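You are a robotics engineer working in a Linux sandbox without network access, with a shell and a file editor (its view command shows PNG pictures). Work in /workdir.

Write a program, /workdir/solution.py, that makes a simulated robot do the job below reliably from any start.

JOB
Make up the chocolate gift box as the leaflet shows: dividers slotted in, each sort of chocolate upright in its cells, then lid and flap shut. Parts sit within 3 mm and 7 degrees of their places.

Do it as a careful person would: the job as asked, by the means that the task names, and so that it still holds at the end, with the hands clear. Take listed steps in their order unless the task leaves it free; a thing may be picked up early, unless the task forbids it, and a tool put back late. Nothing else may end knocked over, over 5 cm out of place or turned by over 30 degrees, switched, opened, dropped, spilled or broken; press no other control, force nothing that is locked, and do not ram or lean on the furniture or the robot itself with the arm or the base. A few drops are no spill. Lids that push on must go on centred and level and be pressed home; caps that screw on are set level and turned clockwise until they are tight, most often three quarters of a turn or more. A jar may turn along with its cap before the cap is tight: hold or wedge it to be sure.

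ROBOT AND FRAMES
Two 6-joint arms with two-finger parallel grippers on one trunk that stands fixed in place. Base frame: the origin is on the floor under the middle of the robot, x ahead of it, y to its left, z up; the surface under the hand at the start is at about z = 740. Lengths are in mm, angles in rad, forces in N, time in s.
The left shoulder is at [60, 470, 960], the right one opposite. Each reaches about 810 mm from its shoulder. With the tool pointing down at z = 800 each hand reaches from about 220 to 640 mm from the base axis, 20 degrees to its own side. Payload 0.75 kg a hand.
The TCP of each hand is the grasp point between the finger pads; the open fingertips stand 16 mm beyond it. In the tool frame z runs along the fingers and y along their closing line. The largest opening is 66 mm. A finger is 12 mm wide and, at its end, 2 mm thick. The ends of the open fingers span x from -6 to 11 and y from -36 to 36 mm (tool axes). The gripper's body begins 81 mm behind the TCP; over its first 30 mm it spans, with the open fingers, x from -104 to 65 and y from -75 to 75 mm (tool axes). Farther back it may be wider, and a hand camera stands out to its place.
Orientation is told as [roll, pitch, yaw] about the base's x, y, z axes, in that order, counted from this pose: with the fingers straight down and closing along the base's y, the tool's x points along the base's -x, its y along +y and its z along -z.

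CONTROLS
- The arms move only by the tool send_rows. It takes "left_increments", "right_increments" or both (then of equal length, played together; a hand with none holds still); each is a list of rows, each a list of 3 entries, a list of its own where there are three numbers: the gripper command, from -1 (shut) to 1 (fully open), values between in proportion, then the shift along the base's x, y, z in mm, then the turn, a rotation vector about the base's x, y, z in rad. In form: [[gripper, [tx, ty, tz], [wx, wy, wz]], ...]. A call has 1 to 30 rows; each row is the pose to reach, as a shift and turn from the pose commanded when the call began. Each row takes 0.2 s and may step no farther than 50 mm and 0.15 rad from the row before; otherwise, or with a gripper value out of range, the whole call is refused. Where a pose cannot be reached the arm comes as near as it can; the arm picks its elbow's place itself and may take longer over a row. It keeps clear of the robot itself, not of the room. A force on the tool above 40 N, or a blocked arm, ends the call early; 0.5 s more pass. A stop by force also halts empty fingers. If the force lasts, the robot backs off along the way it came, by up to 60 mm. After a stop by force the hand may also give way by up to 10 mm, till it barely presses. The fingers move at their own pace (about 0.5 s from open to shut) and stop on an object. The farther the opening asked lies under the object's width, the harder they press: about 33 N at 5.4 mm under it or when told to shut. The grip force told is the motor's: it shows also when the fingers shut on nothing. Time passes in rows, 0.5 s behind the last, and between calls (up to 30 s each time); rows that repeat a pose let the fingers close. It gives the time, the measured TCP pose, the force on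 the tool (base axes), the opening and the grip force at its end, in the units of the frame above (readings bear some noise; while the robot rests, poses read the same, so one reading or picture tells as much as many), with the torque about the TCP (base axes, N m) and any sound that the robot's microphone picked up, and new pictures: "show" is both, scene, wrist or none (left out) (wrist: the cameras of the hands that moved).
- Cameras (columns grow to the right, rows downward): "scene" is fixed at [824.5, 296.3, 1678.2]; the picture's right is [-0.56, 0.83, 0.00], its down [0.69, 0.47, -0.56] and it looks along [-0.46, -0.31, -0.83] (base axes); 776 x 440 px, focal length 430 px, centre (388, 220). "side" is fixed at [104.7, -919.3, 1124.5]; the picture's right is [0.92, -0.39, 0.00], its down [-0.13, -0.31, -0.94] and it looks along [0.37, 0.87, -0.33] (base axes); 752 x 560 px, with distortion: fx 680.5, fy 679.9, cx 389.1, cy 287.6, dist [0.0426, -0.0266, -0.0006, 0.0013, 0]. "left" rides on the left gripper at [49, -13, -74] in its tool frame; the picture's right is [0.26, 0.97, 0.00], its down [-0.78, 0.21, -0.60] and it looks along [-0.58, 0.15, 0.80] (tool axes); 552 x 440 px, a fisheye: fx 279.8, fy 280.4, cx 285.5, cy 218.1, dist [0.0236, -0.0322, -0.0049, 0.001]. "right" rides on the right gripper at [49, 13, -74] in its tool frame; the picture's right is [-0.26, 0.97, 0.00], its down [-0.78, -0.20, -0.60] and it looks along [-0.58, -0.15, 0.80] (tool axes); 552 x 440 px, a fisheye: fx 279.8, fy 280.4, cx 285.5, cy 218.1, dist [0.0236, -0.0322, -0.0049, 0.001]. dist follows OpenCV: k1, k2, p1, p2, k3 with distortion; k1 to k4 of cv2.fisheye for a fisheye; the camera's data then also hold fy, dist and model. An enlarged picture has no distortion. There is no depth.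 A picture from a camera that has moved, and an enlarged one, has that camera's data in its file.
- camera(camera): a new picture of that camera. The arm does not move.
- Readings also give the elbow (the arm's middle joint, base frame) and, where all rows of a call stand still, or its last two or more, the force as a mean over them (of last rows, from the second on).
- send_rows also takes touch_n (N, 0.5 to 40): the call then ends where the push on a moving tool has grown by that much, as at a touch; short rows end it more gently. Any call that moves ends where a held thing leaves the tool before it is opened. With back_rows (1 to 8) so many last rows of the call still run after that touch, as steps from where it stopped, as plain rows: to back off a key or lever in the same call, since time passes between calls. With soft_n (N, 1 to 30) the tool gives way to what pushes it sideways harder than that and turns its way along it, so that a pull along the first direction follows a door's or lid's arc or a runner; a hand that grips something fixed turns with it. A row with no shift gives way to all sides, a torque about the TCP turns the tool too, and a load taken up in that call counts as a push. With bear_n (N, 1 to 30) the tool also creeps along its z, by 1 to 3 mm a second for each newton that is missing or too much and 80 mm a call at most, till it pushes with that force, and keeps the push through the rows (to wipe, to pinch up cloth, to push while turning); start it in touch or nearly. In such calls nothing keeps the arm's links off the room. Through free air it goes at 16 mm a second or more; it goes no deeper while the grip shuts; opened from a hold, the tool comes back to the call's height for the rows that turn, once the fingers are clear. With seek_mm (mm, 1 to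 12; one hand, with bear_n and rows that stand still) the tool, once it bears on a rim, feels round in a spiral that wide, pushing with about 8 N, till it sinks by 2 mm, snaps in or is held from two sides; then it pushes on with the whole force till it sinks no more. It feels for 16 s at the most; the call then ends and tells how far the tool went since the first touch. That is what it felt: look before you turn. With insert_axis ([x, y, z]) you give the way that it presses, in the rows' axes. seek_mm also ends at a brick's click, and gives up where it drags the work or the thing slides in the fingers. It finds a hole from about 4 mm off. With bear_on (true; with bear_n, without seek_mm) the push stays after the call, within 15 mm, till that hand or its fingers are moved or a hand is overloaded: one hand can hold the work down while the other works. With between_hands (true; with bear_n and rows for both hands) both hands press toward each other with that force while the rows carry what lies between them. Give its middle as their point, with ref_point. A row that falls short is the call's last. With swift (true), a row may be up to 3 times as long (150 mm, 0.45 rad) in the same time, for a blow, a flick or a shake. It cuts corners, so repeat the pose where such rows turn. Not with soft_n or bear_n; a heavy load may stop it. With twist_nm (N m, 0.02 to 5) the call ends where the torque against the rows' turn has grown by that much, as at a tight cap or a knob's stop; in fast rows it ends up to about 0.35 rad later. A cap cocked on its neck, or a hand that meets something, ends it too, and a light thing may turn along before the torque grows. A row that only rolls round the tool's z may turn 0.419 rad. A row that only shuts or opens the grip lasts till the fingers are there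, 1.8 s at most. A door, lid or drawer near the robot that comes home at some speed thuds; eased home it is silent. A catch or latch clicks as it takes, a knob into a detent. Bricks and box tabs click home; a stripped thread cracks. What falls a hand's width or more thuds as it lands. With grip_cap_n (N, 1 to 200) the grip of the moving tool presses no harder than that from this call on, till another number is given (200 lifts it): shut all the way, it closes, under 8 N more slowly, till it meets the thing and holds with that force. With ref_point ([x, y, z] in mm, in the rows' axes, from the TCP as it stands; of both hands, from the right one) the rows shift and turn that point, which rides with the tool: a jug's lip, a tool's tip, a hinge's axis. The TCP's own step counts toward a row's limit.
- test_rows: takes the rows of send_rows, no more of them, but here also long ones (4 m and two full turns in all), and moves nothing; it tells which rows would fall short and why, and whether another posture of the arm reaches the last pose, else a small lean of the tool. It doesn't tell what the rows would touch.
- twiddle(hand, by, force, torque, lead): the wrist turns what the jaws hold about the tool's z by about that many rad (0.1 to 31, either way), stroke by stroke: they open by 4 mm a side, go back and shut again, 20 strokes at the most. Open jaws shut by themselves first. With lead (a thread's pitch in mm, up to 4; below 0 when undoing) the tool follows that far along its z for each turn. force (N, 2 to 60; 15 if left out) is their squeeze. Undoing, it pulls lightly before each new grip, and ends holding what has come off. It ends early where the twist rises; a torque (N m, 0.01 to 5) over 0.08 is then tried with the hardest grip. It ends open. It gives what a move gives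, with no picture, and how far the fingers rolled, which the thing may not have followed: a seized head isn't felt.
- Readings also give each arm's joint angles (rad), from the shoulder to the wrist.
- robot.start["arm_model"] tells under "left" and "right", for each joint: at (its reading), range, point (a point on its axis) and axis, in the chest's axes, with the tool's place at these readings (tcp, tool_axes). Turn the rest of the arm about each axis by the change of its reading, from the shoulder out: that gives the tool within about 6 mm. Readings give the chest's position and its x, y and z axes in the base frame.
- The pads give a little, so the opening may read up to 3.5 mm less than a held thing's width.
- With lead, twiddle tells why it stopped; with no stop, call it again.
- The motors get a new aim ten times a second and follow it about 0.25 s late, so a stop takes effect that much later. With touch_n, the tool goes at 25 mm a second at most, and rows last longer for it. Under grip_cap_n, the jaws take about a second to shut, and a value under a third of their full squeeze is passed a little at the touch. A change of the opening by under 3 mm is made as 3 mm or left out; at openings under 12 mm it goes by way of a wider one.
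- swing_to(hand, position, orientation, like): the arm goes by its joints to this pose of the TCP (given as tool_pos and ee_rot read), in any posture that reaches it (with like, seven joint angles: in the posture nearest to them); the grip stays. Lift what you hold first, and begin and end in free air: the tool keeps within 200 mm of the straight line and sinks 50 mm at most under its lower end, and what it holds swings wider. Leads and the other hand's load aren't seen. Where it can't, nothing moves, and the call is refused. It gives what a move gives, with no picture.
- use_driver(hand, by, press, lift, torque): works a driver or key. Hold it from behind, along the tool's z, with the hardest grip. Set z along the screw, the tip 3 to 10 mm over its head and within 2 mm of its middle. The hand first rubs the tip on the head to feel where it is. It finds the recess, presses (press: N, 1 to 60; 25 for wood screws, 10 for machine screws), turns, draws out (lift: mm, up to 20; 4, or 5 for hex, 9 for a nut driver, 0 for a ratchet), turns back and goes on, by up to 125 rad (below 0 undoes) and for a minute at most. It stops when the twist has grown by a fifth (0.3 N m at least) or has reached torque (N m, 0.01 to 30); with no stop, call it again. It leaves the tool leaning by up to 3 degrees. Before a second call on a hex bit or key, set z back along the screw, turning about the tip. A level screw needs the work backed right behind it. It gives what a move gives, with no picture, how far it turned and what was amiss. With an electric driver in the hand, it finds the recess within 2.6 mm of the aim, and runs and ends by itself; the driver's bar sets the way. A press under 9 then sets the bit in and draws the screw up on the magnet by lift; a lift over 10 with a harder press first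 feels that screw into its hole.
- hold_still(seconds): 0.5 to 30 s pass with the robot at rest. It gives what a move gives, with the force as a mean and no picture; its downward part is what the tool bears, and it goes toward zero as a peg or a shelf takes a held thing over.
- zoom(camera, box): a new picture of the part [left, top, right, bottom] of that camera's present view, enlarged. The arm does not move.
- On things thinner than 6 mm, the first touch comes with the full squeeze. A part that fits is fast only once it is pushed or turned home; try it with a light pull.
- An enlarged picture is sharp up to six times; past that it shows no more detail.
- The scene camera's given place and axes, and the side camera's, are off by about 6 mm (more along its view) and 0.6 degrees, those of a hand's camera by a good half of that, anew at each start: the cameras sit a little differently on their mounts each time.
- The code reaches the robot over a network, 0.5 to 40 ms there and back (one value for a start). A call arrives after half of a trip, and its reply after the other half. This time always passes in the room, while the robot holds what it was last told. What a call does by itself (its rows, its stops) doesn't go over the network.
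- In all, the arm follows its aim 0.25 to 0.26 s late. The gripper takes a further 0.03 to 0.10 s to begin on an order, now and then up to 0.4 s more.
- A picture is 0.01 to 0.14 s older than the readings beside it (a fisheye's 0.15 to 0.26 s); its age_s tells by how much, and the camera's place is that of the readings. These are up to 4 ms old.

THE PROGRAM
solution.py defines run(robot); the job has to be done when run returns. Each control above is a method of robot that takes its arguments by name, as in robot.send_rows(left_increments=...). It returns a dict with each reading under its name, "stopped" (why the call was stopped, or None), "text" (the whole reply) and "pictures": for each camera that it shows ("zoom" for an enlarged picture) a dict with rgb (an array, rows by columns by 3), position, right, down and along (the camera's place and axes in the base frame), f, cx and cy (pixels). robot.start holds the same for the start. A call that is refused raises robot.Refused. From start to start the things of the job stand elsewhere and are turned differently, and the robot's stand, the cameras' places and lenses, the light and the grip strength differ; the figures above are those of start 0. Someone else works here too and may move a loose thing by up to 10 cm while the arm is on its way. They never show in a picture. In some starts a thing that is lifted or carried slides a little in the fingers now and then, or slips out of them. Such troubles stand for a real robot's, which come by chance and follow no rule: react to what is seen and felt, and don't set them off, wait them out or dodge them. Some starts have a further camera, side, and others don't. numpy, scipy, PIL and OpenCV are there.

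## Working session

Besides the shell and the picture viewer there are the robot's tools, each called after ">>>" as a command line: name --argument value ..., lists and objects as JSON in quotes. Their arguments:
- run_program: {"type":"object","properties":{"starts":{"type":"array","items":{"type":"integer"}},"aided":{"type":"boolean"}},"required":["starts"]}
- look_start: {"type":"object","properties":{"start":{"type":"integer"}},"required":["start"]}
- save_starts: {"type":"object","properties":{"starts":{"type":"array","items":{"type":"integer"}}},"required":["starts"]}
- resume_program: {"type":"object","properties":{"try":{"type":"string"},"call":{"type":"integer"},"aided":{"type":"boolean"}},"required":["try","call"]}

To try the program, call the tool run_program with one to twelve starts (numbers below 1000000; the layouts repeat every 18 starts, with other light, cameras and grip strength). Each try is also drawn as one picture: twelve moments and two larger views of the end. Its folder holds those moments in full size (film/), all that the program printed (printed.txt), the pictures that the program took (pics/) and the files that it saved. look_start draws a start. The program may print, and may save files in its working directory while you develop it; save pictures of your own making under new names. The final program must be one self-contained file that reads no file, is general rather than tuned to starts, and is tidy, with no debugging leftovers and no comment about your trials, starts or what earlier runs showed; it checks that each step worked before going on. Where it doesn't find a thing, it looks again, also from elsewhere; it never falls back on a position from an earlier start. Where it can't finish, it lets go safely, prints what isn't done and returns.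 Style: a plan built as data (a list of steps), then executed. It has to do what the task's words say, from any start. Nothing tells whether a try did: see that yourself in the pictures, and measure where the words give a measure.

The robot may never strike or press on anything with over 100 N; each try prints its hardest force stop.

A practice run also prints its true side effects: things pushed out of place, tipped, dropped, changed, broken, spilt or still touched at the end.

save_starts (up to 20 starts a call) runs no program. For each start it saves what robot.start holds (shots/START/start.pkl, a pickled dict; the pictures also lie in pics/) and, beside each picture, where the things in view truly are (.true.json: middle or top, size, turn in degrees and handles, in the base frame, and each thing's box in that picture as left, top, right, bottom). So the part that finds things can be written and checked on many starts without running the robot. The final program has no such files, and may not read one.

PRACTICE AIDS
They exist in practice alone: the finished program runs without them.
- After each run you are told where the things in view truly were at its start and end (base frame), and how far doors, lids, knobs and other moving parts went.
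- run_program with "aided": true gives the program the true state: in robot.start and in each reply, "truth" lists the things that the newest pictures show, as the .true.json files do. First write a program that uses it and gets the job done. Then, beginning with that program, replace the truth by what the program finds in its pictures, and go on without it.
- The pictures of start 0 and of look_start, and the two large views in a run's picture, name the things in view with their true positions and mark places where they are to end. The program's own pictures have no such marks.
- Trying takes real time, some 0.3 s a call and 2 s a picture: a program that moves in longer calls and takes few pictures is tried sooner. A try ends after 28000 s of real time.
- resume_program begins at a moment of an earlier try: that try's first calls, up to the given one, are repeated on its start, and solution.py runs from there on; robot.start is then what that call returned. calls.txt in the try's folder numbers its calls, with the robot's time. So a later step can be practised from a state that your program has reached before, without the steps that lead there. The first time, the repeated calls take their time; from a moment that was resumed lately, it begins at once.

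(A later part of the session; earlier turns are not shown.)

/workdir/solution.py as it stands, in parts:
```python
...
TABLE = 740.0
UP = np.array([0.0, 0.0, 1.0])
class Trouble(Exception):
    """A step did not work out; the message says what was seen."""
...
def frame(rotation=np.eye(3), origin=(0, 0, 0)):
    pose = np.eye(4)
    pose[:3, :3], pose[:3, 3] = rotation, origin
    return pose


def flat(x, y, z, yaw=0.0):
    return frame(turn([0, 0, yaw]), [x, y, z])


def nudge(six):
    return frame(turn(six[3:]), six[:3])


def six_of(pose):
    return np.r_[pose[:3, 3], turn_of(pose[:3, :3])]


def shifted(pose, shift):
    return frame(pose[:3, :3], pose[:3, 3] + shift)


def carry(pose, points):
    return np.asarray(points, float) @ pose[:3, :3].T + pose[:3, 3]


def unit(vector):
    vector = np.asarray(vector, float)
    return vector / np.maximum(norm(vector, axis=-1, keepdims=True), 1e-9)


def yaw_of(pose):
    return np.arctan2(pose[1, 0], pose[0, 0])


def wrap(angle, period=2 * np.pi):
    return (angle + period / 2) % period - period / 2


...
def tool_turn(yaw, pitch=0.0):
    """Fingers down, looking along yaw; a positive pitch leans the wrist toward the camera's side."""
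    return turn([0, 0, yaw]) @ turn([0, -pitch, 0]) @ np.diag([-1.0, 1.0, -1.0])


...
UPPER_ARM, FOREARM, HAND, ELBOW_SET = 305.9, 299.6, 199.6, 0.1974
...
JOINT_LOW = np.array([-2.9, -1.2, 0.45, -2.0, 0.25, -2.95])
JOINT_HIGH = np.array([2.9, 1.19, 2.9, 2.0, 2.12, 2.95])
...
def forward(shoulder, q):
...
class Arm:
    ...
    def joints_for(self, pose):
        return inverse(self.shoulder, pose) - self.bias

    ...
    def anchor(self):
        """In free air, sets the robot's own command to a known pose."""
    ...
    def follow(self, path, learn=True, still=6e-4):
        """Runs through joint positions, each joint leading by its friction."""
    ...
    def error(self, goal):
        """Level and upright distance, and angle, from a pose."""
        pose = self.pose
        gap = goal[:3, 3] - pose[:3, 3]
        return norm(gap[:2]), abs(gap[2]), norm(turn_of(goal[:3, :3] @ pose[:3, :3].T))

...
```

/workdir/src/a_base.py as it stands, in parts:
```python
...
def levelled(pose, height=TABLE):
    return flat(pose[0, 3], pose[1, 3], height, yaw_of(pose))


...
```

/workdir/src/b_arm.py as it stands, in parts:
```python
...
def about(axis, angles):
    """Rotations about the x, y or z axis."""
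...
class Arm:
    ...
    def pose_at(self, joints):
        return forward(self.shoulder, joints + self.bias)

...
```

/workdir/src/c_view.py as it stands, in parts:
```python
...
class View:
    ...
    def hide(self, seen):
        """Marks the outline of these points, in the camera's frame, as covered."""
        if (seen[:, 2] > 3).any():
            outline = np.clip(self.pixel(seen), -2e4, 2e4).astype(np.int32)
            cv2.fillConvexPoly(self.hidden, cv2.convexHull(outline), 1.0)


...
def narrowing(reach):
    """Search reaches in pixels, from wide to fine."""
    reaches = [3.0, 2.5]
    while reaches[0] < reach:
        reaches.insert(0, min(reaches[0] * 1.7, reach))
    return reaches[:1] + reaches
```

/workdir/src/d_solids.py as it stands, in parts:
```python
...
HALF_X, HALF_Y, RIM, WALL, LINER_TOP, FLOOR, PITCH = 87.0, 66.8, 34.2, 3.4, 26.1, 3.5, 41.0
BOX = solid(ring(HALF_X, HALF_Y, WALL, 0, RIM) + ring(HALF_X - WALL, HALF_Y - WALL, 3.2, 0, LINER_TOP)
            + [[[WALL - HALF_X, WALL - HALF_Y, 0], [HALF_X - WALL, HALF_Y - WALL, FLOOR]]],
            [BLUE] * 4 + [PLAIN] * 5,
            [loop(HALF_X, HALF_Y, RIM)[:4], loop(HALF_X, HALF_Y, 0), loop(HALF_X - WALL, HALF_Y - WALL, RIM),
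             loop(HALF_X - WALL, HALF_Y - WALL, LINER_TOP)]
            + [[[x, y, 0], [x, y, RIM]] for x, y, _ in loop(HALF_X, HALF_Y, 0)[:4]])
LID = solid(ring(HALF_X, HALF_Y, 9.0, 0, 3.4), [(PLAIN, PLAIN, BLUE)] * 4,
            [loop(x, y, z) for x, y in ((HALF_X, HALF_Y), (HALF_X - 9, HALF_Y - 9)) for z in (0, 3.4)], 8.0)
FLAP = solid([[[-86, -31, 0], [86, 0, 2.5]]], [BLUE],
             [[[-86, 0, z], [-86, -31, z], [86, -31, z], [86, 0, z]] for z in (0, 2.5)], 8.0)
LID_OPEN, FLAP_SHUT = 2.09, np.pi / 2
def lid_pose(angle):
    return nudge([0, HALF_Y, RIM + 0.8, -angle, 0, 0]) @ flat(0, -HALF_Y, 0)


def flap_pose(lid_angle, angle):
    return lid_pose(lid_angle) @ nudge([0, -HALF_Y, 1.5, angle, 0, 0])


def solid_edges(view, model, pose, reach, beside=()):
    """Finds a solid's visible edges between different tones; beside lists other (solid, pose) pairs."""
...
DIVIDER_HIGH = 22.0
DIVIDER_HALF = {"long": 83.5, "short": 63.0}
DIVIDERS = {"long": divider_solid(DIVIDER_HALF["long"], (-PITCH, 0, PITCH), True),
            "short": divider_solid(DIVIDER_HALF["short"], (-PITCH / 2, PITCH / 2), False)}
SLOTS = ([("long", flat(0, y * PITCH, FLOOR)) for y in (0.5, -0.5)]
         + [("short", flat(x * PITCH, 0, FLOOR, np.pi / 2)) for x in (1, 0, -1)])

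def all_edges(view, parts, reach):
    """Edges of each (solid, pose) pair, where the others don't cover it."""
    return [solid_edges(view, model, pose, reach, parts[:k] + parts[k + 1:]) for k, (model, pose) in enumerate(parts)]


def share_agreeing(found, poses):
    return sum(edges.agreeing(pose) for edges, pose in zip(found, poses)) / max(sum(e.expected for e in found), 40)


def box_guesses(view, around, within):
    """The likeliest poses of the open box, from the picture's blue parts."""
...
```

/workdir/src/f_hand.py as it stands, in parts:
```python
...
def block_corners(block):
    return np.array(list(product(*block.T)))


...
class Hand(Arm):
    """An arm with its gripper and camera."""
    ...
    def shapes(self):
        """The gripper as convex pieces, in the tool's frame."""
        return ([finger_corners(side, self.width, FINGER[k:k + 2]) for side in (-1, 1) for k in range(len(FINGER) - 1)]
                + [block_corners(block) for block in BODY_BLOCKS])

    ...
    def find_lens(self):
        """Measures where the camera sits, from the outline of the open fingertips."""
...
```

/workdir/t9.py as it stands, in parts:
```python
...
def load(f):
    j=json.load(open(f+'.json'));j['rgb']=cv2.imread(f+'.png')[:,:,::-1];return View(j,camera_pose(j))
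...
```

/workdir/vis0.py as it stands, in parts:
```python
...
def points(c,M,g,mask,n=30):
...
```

```bash
cd /workdir && cat > src/e_choc.py <<'E'


# ------------------------------------------------------------------ chocolates

HEIGHT = {"foil": 27.0, "star": 25.0, "nut": 24.0}
CUP_RADIUS = 13.5


@dataclass(eq=False)
class Chocolate:
    """The pose has its origin under the cup and z toward the top."""
    sort: str
    pose: np.ndarray

    @property
    def middle(self):
        return carry(self.pose, [0, 0, HEIGHT[self.sort] / 2])


def chocolate_hull(sort):
    angles = np.arange(12) * np.pi / 6
    return np.array([[14 * np.cos(a), 14 * np.sin(a), z] for a in angles for z in (0, HEIGHT[sort])])
E
cat > src/g_bench.py <<'E'


# ------------------------------------------------------------------ what is known of the table

BOARD_TOP = TABLE + 15
PLINTH = np.array([[-200, -700, TABLE], [200, 700, 836]])       # the robot's own base
LEAFLET_FOOT = 540.0


@dataclass(eq=False)
class Divider:
    kind: str
    pose: np.ndarray


@dataclass
class Bench:
    box: np.ndarray = None
    lid: float = LID_OPEN
    flap: float = 0.0
    seated: list = field(default_factory=list)          # numbers of the slots that hold a divider
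    dividers: list = field(default_factory=list)        # those not in the box yet
    chocolates: list = field(default_factory=list)      # those not in their cells yet
    packed: dict = field(default_factory=dict)          # cell -> chocolate, posed in the box's frame
    boards: list = field(default_factory=list)          # tray and rack: (pose, half sizes)

    def parts(self):
        """The box with its dividers, then lid and flap, in the box's frame."""
        return ([(BOX, np.eye(4))] + [(DIVIDERS[SLOTS[k][0]], SLOTS[k][1]) for k in self.seated]
                + [(LID, lid_pose(self.lid)), (FLAP, flap_pose(self.lid, self.flap))])

    def placed_chocolates(self):
        """Each chocolate with its pose in the base frame."""
        return ([(each, each.pose) for each in self.chocolates]
                + [(each, self.box @ each.pose) for each in self.packed.values()])

    def obstacles(self, without=()):
        """Blocks and cylinders: (pose, low and high corner, whether round)."""
        found = [(np.eye(4), PLINTH, False)]
        found += [(pose, np.array([[-x, -y, -15], [x, y, 0]]), False) for pose, (x, y) in self.boards]
        found += [(pose, np.array([[-CUP_RADIUS, -CUP_RADIUS, 0], [CUP_RADIUS, CUP_RADIUS, HEIGHT[each.sort]]]), True)
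                  for each, pose in self.placed_chocolates() if each not in without]
        dividers = [(each.kind, each.pose) for each in self.dividers if each not in without]
        if self.box is None:
            found.append((np.eye(4), np.array([[200, -300, TABLE], [700, 450, TABLE + 195]]), False))
        elif "box" not in without:
            dividers += [(SLOTS[k][0], self.box @ SLOTS[k][1]) for k in self.seated]
            found += [(self.box, block, False) for block in BOX.blocks if "walls" not in without]
            if "lid" not in without:
                found.append((self.box @ lid_pose(self.lid), np.array([[-HALF_X, -HALF_Y, 0], [HALF_X, HALF_Y, 4]]), False))
                found.append((self.box @ flap_pose(self.lid, self.flap), FLAP.blocks[0], False))
        return found + [(pose, np.array([[-DIVIDER_HALF[kind], -1.5, 0], [DIVIDER_HALF[kind], 1.5, DIVIDER_HIGH]]), False)
                        for kind, pose in dividers]


def distances(obstacles, points, horizon=70.0):
    """The signed distance from each point to the nearest obstacle, up to the horizon."""
    nearest = np.full(len(points), horizon)
    for pose, block, is_round in obstacles:
        corners = carry(pose, block_corners(block))
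        near = np.flatnonzero(((points > corners.min(0) - horizon) & (points < corners.max(0) + horizon)).all(1))
        local, half = abs(carry(inv(pose), points[near]) - block.mean(0)), np.ptp(block, axis=0) / 2
        over = np.stack([norm(local[:, :2], axis=1), local[:, 2]], 1) - half[1:] if is_round else local - half
        nearest[near] = np.minimum(nearest[near], norm(np.maximum(over, 0), axis=1) + np.minimum(over.max(1), 0))
    return nearest


def clearance(obstacles, poses, balls, table=TABLE):
    """For each tool pose, how far the balls stay from obstacles, table and leaflet."""
    centres = carry(poses, balls[:, :3])
    gaps = distances(obstacles, centres.reshape(-1, 3)).reshape(centres.shape[:2])
    foot = np.maximum(LEAFLET_FOOT, poses[:, :1, 3] + 35)
    leaflet = 0.87 * (foot + 0.55 * (centres[..., 2] - TABLE) - centres[..., 0])
    return (np.minimum(np.minimum(gaps, leaflet), centres[..., 2] - table) - balls[:, 3]).min(1)
E
cat > src/h_worker.py <<'E'


# ------------------------------------------------------------------ moving and looking

LOOKING_TURNS = np.array([tool_turn(yaw, pitch) for yaw in np.radians(np.arange(0, 360, 15))
                          for pitch in np.arange(-1.0, 1.01, 0.1)])


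class Worker:
    """Both hands, and what they know of the table."""

    def __init__(self, robot):
        self.left, self.right = self.hands = Hand(robot, "left"), Hand(robot, "right")
        self.bench = Bench()

    def other(self, hand):
        return self.right if hand is self.left else self.left

    def obstacles(self, hand, without=()):
        other = self.other(hand)
        wide = other.width / 2 + 32
        blocks = [] if "hand" in without else [*BODY_BLOCKS, np.array([[-23, -wide, -80], [21, wide, TIP]])]
        return self.bench.obstacles(without) + [(other.pose, block, False) for block in blocks]

    def rate(self, hand, poses, balls, without=(), least=2.0, ample=12.0):
        """The cost of tool poses: low with room for the joints and the gripper, endless without."""
        cost = np.full(len(poses), np.inf)
        q = hand.joints_for(poses)
        slack = np.minimum(q - JOINT_LOW, JOINT_HIGH - q)
        able = np.flatnonzero(slack.min(1) > 0)
        if len(able):
            gap = clearance(self.obstacles(hand, without), poses[able], balls)
            tight = np.maximum(1 - slack[able] / [0.2, 0.15, 0.4, 0.2, 0.2, 0.2], 0) ** 2
            cramped = np.maximum((ample - gap) / (ample - least), 0) ** 2
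            cost[able] = np.where(gap >= least, 2 * tight.sum(1) + 3 * cramped + 0.1 * abs(q[able, 5]), np.inf)
        return cost

    def raised(self, hand, pose, height):
        """Joints for a pose lifted to a height, and drawn in as far as the arm's reach asks."""
        pose = shifted(pose, UP * max(height - pose[2, 3], 0))
        wrist = pose[:3, 3] - HAND * pose[:3, 2] - hand.shoulder
        excess = max(norm(wrist[:2]) - np.sqrt(575 ** 2 - wrist[2] ** 2), 0)
        return np.clip(hand.joints_for(shifted(pose, -excess * unit(wrist * [1, 1, 0]))), JOINT_LOW, JOINT_HIGH)

    def travel(self, hand, goal, without=(), margin=14.0):
        """Takes the shortest of a few ways that keeps clear of everything known."""
        obstacles, balls, start = self.obstacles(hand, without), hand.balls(), hand.pose
        if hand.adrift and clearance(obstacles, start[None], balls)[0] > 10:
            hand.anchor()
        front = frame(tool_turn(-0.7 * hand.side), [270, 230 * hand.side, 0])
        routes = []
        for height, detour in product((0, 815, 850, 900, 960, 1010), (False, True)):
            stops = [self.raised(hand, pose, max(height, 850 * (pose is front)))
                     for pose in [start, front, goal][::2 - detour]]
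            if detour:
                stops[1][5] = (stops[0][5] + stops[2][5]) / 2
            stops = [hand.joints] + stops * bool(height or detour) + [hand.joints_for(goal)]
            path = [stops[0]]
            for a, b in zip(stops, stops[1:]):
                count = int(np.ceil(max(abs((b - a) * [5.5, 5.5, 4.5, 2.5, 2.5, 2]).max() * 4.2, 1)))
                path += [a + (b - a) * k / count for k in range(1, count + 1)] if abs(b - a).max() > 1e-3 else []
            routes.append(np.array(path))
        best, least = None, np.inf
        for path in sorted(routes, key=len):
            fine = np.vstack([path[:1]] + [a + (b - a) * [[1 / 3], [2 / 3], [1]] for a, b in zip(path, path[1:])])
            poses = hand.pose_at(fine)
            gaps = clearance(obstacles, poses, balls)
            run = np.r_[0, np.cumsum(norm(np.diff(poses[:, :3, 3], axis=0), axis=1))]
            short = (np.minimum(margin, np.minimum(gaps[0] + run / 8, gaps[-1] + (run[-1] - run) / 8)) - gaps).max()
            if short < least:
                best, least = path, short
            if least < 2:
                break
        if least > margin - 4:
            raise Trouble(f"the {hand.name} hand has no clear way")
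        if len(best) > 1:
            hand.follow(best[1:])

    def park(self, hand):
        goal = frame(tool_turn(0.1 * hand.side), [300, 480 * hand.side, 940])
        if hand.error(goal)[0] > 60:
            self.travel(hand, goal)

    def viewpoint(self, hand, point, distance, slant=0.0, azimuth=None, roll=0.0):
        """A tool pose that sees a point past the fingers, as near to the wanted direction as can be."""
        if azimuth is None:
            azimuth = np.arctan2(*(point - hand.shoulder)[1::-1])
        wanted = about(2, azimuth) @ about(1, -slant) @ -UP
        turns = np.tile(LOOKING_TURNS, (3, 1, 1))
        ranges = np.repeat([distance, distance * 1.2, distance * 1.5], len(LOOKING_TURNS))
        sights = turns @ CLEAR_VIEW
        poses = frame(turns, point - sights * ranges[:, None] - turns @ hand.lens[:3, 3])
        cost = (6 * np.arccos(np.clip(sights @ wanted, -1, 1)) + 3 * (ranges / distance - 1)
                + 0.8 * abs(wrap(hand.joints_for(poses)[:, 5] - roll)))
        cost[hand.slack(poses) <= 0] = np.inf
        few = np.argsort(cost)[:150]
        cost = cost[few] + self.rate(hand, poses[few], hand.balls(), least=12, ample=30)
        if not np.isfinite(cost.min()):
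            raise Trouble(f"the {hand.name} hand finds no place to look from")
        return poses[few[cost.argmin()]]

    def look(self, hand, points):
        view = hand.look(points)
        other = self.other(hand)
        for shape in other.shapes():
            middle = shape.mean(0)
            view.hide(carry(inv(view.pose) @ other.pose, shape + 4 * np.sign(shape - middle)))
        return view

    def look_down(self, hand, point, radius, distance, **direction):
        self.travel(hand, self.viewpoint(hand, np.array(point, float), distance, **direction))
        return self.look(hand, point + block_corners(np.array([[-radius, -radius, 0], [radius, radius, 0]])))

    # -------------------------------------------------------------- seeing the box

    def look_at_box(self, hand):
        reach = np.array([[-HALF_X - 14, -HALF_Y - 14, 0], [HALF_X + 14, HALF_Y + 14, RIM + 25]])
        view = self.look(hand, carry(self.bench.box, block_corners(reach)))
        return view

    def box_parts(self, box):
        return [(model, box @ pose) for model, pose in self.bench.parts()]

    def fit_box(self, view, guess, off):
        """The box's pose as this picture shows it, and the share of its edges that agree."""
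        start = inv(view.pose) @ guess
        parts = self.bench.parts()
        rigid = len(parts) - 2 * (self.bench.lid > 0)

        def place(x):
            box = start @ nudge(x)
            return [box @ pose for _, pose in parts]

        def find(poses, reach):
            return all_edges(view, [(model, pose) for (model, _), pose in zip(parts, poses)], reach, rigid)

        x, _, found = fit(place, find, [off] * 3 + [off / 200] * 3, narrowing(off * view.focal / start[2, 3].clip(80)))
        return guess @ nudge(x), share_agreeing(found, place(x))

    def search_box(self, view, around, within):
        fits = [self.fit_box(view, guess, 14) for guess in box_guesses(view, around, within)]
        return next((pose for pose, share in fits if share > 0.6), None)

    def see_box(self, hand, off=6.0):
        """Looks from where the hand is; returns the box's pose as this arm has to aim for it."""
        view = self.look_at_box(hand)
        box, share = self.fit_box(view, self.bench.box, off)
        if share < 0.6:
            box, share = self.fit_box(view, self.bench.box, 3 * off)
        if share < 0.6:
            raise Trouble("the box isn't where it was")
        self.bench.box = levelled(box)
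        return box

    def find_box(self):
        for hand, point in ((self.left, (420, 80)), (self.right, (400, 0)), (self.left, (330, 200)),
                            (self.right, (350, -150)), (self.left, (520, 150))):
            self.park(self.other(hand))
            view = self.look_down(hand, (*point, TABLE), 280, 320, slant=0.25)
            box = self.search_box(view, point, 200)
            if box is not None:
                self.bench.box = levelled(box)
                return
        raise Trouble("the box is nowhere to be seen")

    # -------------------------------------------------------------- calibration

    def measure_fingers(self):
        for hand in self.hands:
            hand.anchor()
        for hand in self.hands:
            for x in (380, 450, 320):
                self.travel(hand, frame(tool_turn(0, -0.1), [x, 380 * hand.side, 980]))
                try:
                    hand.find_lens()
                    break
                except Trouble as trouble:
                    print(trouble)
            else:
                raise Trouble(f"the {hand.name} camera's place can't be measured")

    def calibrate(self):
        """Finds each joint's offset from views of the box in several postures."""
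        sightings = []
        for hand in self.hands:
            self.park(self.other(hand))
            for slant, roll, distance in ((0.3, 0, 300), (0.1, 1.5, 240), (0.8, 0, 280), (0.2, -1.5, 240)):
                self.travel(hand, self.viewpoint(hand, self.bench.box[:3, 3], distance, slant, roll=roll))
                view = self.look(hand, self.bench.box[:3, 3] + block_corners(np.outer([-1, 1], [150, 150, 0])))
                box, share = self.fit_box(view, self.bench.box, 14)
                box = box if share > 0.6 else self.search_box(view, self.bench.box[:3, 3], 110)
                if box is not None:
                    sightings.append((hand, hand.joints, inv(hand.pose) @ box))
                    misses = self.fit_joints(sightings)
        if min(sum(seen is hand for seen, _, _ in sightings) for hand in self.hands) < 2 or misses.max() > 6:
            raise Trouble("the views of the box don't agree")

    def fit_joints(self, sightings):
        def misses(x):
            box = inv(flat(x[0], x[1], TABLE, x[2]))
            bias = dict(zip(self.hands, x[3:].reshape(2, 6)))
            return np.array([six_of(box @ forward(hand.shoulder, joints + bias[hand]) @ seen) / ([1.5] * 3 + [0.008] * 3)
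                             for hand, joints, seen in sightings])

        start = np.r_[self.bench.box[:2, 3], yaw_of(self.bench.box), self.left.bias, self.right.bias]
        x = least_squares(lambda x: np.r_[misses(x).ravel(), x[3:] / 0.025], start, x_scale="jac").x
        self.bench.box = flat(x[0], x[1], TABLE, x[2])
        self.left.bias, self.right.bias = x[3:].reshape(2, 6)
        return abs(misses(x))
E
python3 - <<'E'
s=open('/workdir/src/d_solids.py').read()
s=s.replace('''def all_edges(view, parts, reach):
    """Edges of each (solid, pose) pair, where the others don't cover it."""
    return [solid_edges(view, model, pose, reach, parts[:k] + parts[k + 1:]) for k, (model, pose) in enumerate(parts)]
''','''def all_edges(view, parts, reach, count=None):
    """Edges of the first so many (solid, pose) pairs, where the others don't cover them."""
    return [solid_edges(view, model, pose, reach, parts[:k] + parts[k + 1:])
            for k, (model, pose) in enumerate(parts[:count])]
''')
open('/workdir/src/d_solids.py','w').write(s)
E
cat > dev.py <<'E'


# ---- development only
import pickle, copy, time, io, base64, zlib, traceback
np.set_printoptions(precision=1,suppress=True,linewidth=170)
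LOG=[];SEEN={};CK={};TXT=[];NC=[0,0]
def dbg(*a): TXT.append(' '.join(str(x) for x in a))
def plain(w):
    st=dict(bench={k:v for k,v in w.bench.__dict__.items()},hands=[{k:v for k,v in h.__dict__.items() if k not in('robot','reply')} for h in w.hands],rest={k:v for k,v in w.__dict__.items() if k not in('bench','hands','left','right')})
    b=io.BytesIO()
    class P(pickle.Pickler):
        def persistent_id(s,o): return o.__name__ if o in (Chocolate,Divider) else None if isinstance(o,type) else None
    class P(pickle.Pickler):
        def persistent_id(s,o): return o.__name__ if isinstance(o,type) and o.__name__ in('Chocolate','Divider') else None
        def reducer_override(s,o):
            if type(o).__name__ in('Chocolate','Divider'): return type(o),tuple(o.__dict__.values())
            return NotImplemented
    P(b).dump(st);return b.getvalue()
def restore(data,robot=None):
    class U(pickle.Unpickler):
        def persistent_load(s,n): return globals()[n]
    st=U(io.BytesIO(data)).load();w=Job.__new__(Job);w.bench=Bench(**st['bench']);w.__dict__.update(st['rest']);hs=[]
    for d in st['hands']:
        h=Hand.__new__(Hand);h.__dict__.update(d);h.robot=robot;hs.append(h)
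        if robot: h.reply=robot.start
    w.left,w.right=w.hands=tuple(hs);return w
class Spy:
    def __init__(s,robot): s.r=robot;s.start=robot.start;s.Refused=robot.Refused;s.truth(robot.start)
    def truth(s,r):
        for t in r.get('truth',[]): SEEN[(t['name'],tuple(t['centre']))]=t
    def __getattr__(s,n):
        def call(**k):
            r=getattr(s.r,n)(**k);NC[0]+=1;NC[1]+=n=='zoom';s.truth(r);s.last=r
            for l in r['text'].split('\n'):
                if l.startswith('heard'): dbg('   ',r['time'],l)
            return r
        return call
_look=Hand.look
def look(self,points):
    v=_look(self,points);c=self.reply['pictures']['zoom']
    import sys
    f=sys._getframe(1);names=[]
    while f and len(names)<5: names.append(f.f_code.co_name);f=f.f_back
    LOG.append(dict(n=len(LOG),call=NC[0],time=self.reply['time'],hand=self.name,stack=names,state=plain(W[0]),pic={k:x for k,x in c.items() if k!='rgb'},truth=self.reply.get('truth')))
    return v
Hand.look=look
W=[None]
def checkpoint(tag): CK[tag]=(NC[0],plain(W[0]));dbg('==',tag,'call',NC[0],'pic',len(LOG),'t',W[0].left.robot.__dict__.get('last',{}).get('time'),'real',round(time.time()-T0),'cpu',round(time.process_time()))
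def finish():
    pickle.dump(dict(LOG=LOG,CK=CK,SEEN=SEEN),open('log.pkl','wb'));open('dbg.txt','w').write('\n'.join(TXT)+'\n')
T0=time.time()
def begin(robot):
    spy=Spy(robot)
    if 'RESUME' in globals():
        W[0]=restore(zlib.decompress(base64.b64decode(RESUME[1])),spy);NC[0]=RESUME[0]
    else: W[0]=Job(spy)
    return W[0]
def truth_chocs(w):
    for t in SEEN.values():
        if t['name'].endswith('chocolate'):
            s={'foi':'foil','sta':'star','nut':'nut'}[t['name'][:3]];w.bench.chocolates.append(Chocolate(s,flat(t['centre'][0],t['centre'][1],t['centre'][2]-HEIGHT[s]/2)))
E
cat > e11.py <<'E'
Job=Worker
def run(robot):
    w=begin(robot)
    try:
        w.measure_fingers();print([h.lens[:3,3] for h in w.hands]);checkpoint('fingers')
        w.find_box();print(w.bench.box[:2,3],np.degrees(yaw_of(w.bench.box)));checkpoint('find')
        fj=w.fit_joints
        def f(s):
            m=fj(s);dbg(len(s),m.max(0),w.bench.box[:2,3],w.left.bias*1000,w.right.bias*1000);return m
        w.fit_joints=f; 
        try: pass
        finally: del w.fit_joints
        o=Worker.fit_joints
        def g(self,s):
            m=o(self,s);dbg(len(s),m.max(0),w.bench.box[:2,3],w.left.bias*1000,w.right.bias*1000);return m
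        Worker.fit_joints=g
        w.calibrate();print(TXT[-1],np.degrees(yaw_of(w.bench.box)));checkpoint('cal')
        for h,pts in ((w.right,((340,-100),(540,-100),(540,-350),(340,-350))),(w.left,((340,150),(540,150),(440,370)))):
            w.park(w.other(h))
            for p in pts: w.look_down(h,(*p,TABLE),200,330)
        w.look_down(w.left,(440,370,TABLE+25),170,300,slant=.6,azimuth=0)
        checkpoint('survey')
        w.park(w.left);truth_chocs(w);R=w.right
        for k,c in enumerate(w.bench.chocolates):
            az=np.arctan2(*(c.middle-R.shoulder)[1::-1])
            Rs=np.array([tool_turn(az+y,p) for y in(0,.8,-.8,1.6,-1.6) for p in (.5,.25,0,-.25,-.5)]);G=frame(Rs,c.middle-Rs[:,:,2]*52)
            cost=w.rate(R,G,R.balls(),least=10,ample=20)+np.random.RandomState(k).rand(len(G))
            if np.isfinite(cost.min()):
                w.travel(R,G[cost.argmin()]);w.look(R,c.middle+block_corners(np.outer([-1,1],[40,40,10])))
    finally: finish()
E
cat > mk.sh <<'E'
#!/bin/bash
cd /workdir; cat src/[a-y]_*.py "$@" > /workdir/solution.py
E
./mk.sh dev.py e11.py && python3 -c "exec(open('solution.py').read())"
```

```text
(no output)
```

>>> run_program --starts '[3,12]' --aided true

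```text
start 3: the program crashed; ended at 6 s after 4 calls; force stops 0; side effects: none; picture: runs/018_start3/film.png
truly, at the start (base frame, mm): chocolate gift box middle [481.0, 5.0, 757.0], turned 111.0 degrees; long divider middle [594.0, 266.0, 766.0], turned -92.0 degrees; long divider middle [552.0, 268.0, 766.0], turned -92.0 degrees; short divider middle [510.0, 269.0, 766.0], turned -92.0 degrees; short divider middle [468.0, 271.0, 766.0], turned -92.0 degrees; short divider middle [426.0, 272.0, 766.0], turned -92.0 degrees; foiled chocolate middle [397.0, -148.0, 768.0], turned -178.0 degrees; star chocolate middle [499.0, -271.0, 767.0], turned 63.0 degrees; nut chocolate middle [360.0, -411.0, 752.0], turned 116.0 degrees; star chocolate middle [446.0, -157.0, 767.0], turned -104.0 degrees; nut chocolate middle [440.0, -241.0, 767.0], turned -76.0 degrees; foiled chocolate middle [558.0, -252.0, 768.0], turned -48.0 degrees; foiled chocolate middle [367.0, -311.0, 753.0], turned 113.0 degrees; nut chocolate middle [479.0, -350.0, 767.0], turned 162.0 degrees; star chocolate middle [650.0, -240.0, 753.0], turned 105.0 degrees; nut chocolate middle [618.0, -432.0, 753.0], turned -163.0 degrees
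truly, at the end (base frame, mm): chocolate gift box middle [481.0, 5.0, 757.0], turned 111.0 degrees; long divider middle [594.0, 266.0, 766.0], turned -92.0 degrees; long divider middle [552.0, 268.0, 766.0], turned -92.0 degrees; short divider middle [510.0, 269.0, 766.0], turned -92.0 degrees; short divider middle [468.0, 271.0, 766.0], turned -92.0 degrees; short divider middle [426.0, 272.0, 766.0], turned -92.0 degrees; foiled chocolate middle [397.0, -148.0, 768.0], turned -178.0 degrees; star chocolate middle [499.0, -271.0, 767.0], turned 63.0 degrees; nut chocolate middle [360.0, -411.0, 752.0], turned 116.0 degrees; star chocolate middle [446.0, -157.0, 767.0], turned -104.0 degrees; nut chocolate middle [440.0, -241.0, 767.0], turned -76.0 degrees; foiled chocolate middle [558.0, -252.0, 768.0], turned -48.0 degrees; foiled chocolate middle [367.0, -311.0, 753.0], turned 113.0 degrees; nut chocolate middle [479.0, -350.0, 767.0], turned 162.0 degrees; star chocolate middle [650.0, -240.0, 753.0], turned 105.0 degrees; nut chocolate middle [618.0, -432.0, 753.0], turned -163.0 degrees
Traceback (most recent call last):
  File "solution.py", line 998, in run
    w.measure_fingers();print([h.lens[:3,3] for h in w.hands]);checkpoint('fingers')
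    ~~~~~~~~~~~~~~~~~^^
  File "solution.py", line 898, in measure_fingers
    hand.find_lens()
    ~~~~~~~~~~~~~~^^
  File "solution.py", line 626, in find_lens
    view = self.look(carry(self.pose, [[x, y, 10] for x in (-25, 25) for y in (-60, 60)]))
  File "solution.py", line 972, in look
    v=_look(self,points);c=self.reply['pictures']['zoom']
  File "solution.py", line 617, in look
    self.note(self.robot.zoom(camera=self.name, box=np.r_[middle - half, middle + half].round().tolist()))
    ~~~~~~~~~^^^^^^^^^^^^^^^^^^^^^^^^^^^^^^^^^^^^^^^^^^^^^^^^^^^^^^^^^^^^^^^^^^^^^^^^^^^^^^^^^^^^^^^^^^^^^
  File "solution.py", line 162, in note
    rotation = Rotation.from_euler("xyz", reply[self.name + "_ee_rot"]).as_matrix() @ tool_turn(0)
                                          ~~~~~^^^^^^^^^^^^^^^^^^^^^^^
KeyError: 'left_ee_rot'

start 12: the program crashed; ended at 6 s after 4 calls; force stops 0; side effects: none; picture: runs/018_start12/film.png
truly, at the start (base frame, mm): chocolate gift box middle [407.0, 43.0, 757.0], turned 33.0 degrees; long divider middle [542.0, 330.0, 766.0], turned -99.0 degrees; long divider middle [501.0, 337.0, 766.0], turned -99.0 degrees; short divider middle [460.0, 343.0, 766.0], turned -99.0 degrees; short divider middle [418.0, 350.0, 766.0], turned -99.0 degrees; short divider middle [377.0, 357.0, 766.0], turned -99.0 degrees; foiled chocolate middle [301.0, -182.0, 754.0], turned 90.0 degrees; star chocolate middle [506.0, -319.0, 767.0], turned 27.0 degrees; nut chocolate middle [377.0, -308.0, 767.0], turned -60.0 degrees; star chocolate middle [476.0, -452.0, 753.0], turned 11.0 degrees; nut chocolate middle [404.0, -104.0, 753.0], turned 179.0 degrees; foiled chocolate middle [452.0, -295.0, 768.0], turned -123.0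 degrees; foiled chocolate middle [559.0, -332.0, 768.0], turned -92.0 degrees; nut chocolate middle [321.0, -374.0, 752.0], turned -16.0 degrees; star chocolate middle [293.0, -325.0, 753.0], turned -95.0 degrees; nut chocolate middle [596.0, -200.0, 753.0], turned 95.0 degrees
truly, at the end (base frame, mm): chocolate gift box middle [407.0, 43.0, 757.0], turned 33.0 degrees; long divider middle [542.0, 330.0, 766.0], turned -99.0 degrees; long divider middle [501.0, 337.0, 766.0], turned -99.0 degrees; short divider middle [460.0, 343.0, 766.0], turned -99.0 degrees; short divider middle [418.0, 350.0, 766.0], turned -99.0 degrees; short divider middle [377.0, 357.0, 766.0], turned -99.0 degrees; foiled chocolate middle [301.0, -182.0, 754.0], turned 90.0 degrees; star chocolate middle [506.0, -319.0, 767.0], turned 27.0 degrees; nut chocolate middle [377.0, -308.0, 767.0], turned -60.0 degrees; star chocolate middle [476.0, -452.0, 753.0], turned 11.0 degrees; nut chocolate middle [404.0, -104.0, 753.0], turned 179.0 degrees; foiled chocolate middle [452.0, -295.0, 768.0], turned -123.0 degrees; foiled chocolate middle [559.0, -332.0, 768.0], turned -92.0 degrees; nut chocolate middle [321.0, -374.0, 752.0], turned -16.0 degrees; star chocolate middle [293.0, -325.0, 753.0], turned -95.0 degrees; nut chocolate middle [596.0, -200.0, 753.0], turned 95.0 degrees
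Traceback (most recent call last):
  File "solution.py", line 998, in run
    w.measure_fingers();print([h.lens[:3,3] for h in w.hands]);checkpoint('fingers')
    ~~~~~~~~~~~~~~~~~^^
  File "solution.py", line 898, in measure_fingers
    hand.find_lens()
    ~~~~~~~~~~~~~~^^
  File "solution.py", line 626, in find_lens
    view = self.look(carry(self.pose, [[x, y, 10] for x in (-25, 25) for y in (-60, 60)]))
  File "solution.py", line 972, in look
    v=_look(self,points);c=self.reply['pictures']['zoom']
  File "solution.py", line 617, in look
    self.note(self.robot.zoom(camera=self.name, box=np.r_[middle - half, middle + half].round().tolist()))
    ~~~~~~~~~^^^^^^^^^^^^^^^^^^^^^^^^^^^^^^^^^^^^^^^^^^^^^^^^^^^^^^^^^^^^^^^^^^^^^^^^^^^^^^^^^^^^^^^^^^^^^
  File "solution.py", line 162, in note
    rotation = Rotation.from_euler("xyz", reply[self.name + "_ee_rot"]).as_matrix() @ tool_turn(0)
                                          ~~~~~^^^^^^^^^^^^^^^^^^^^^^^
KeyError: 'left_ee_rot'
```

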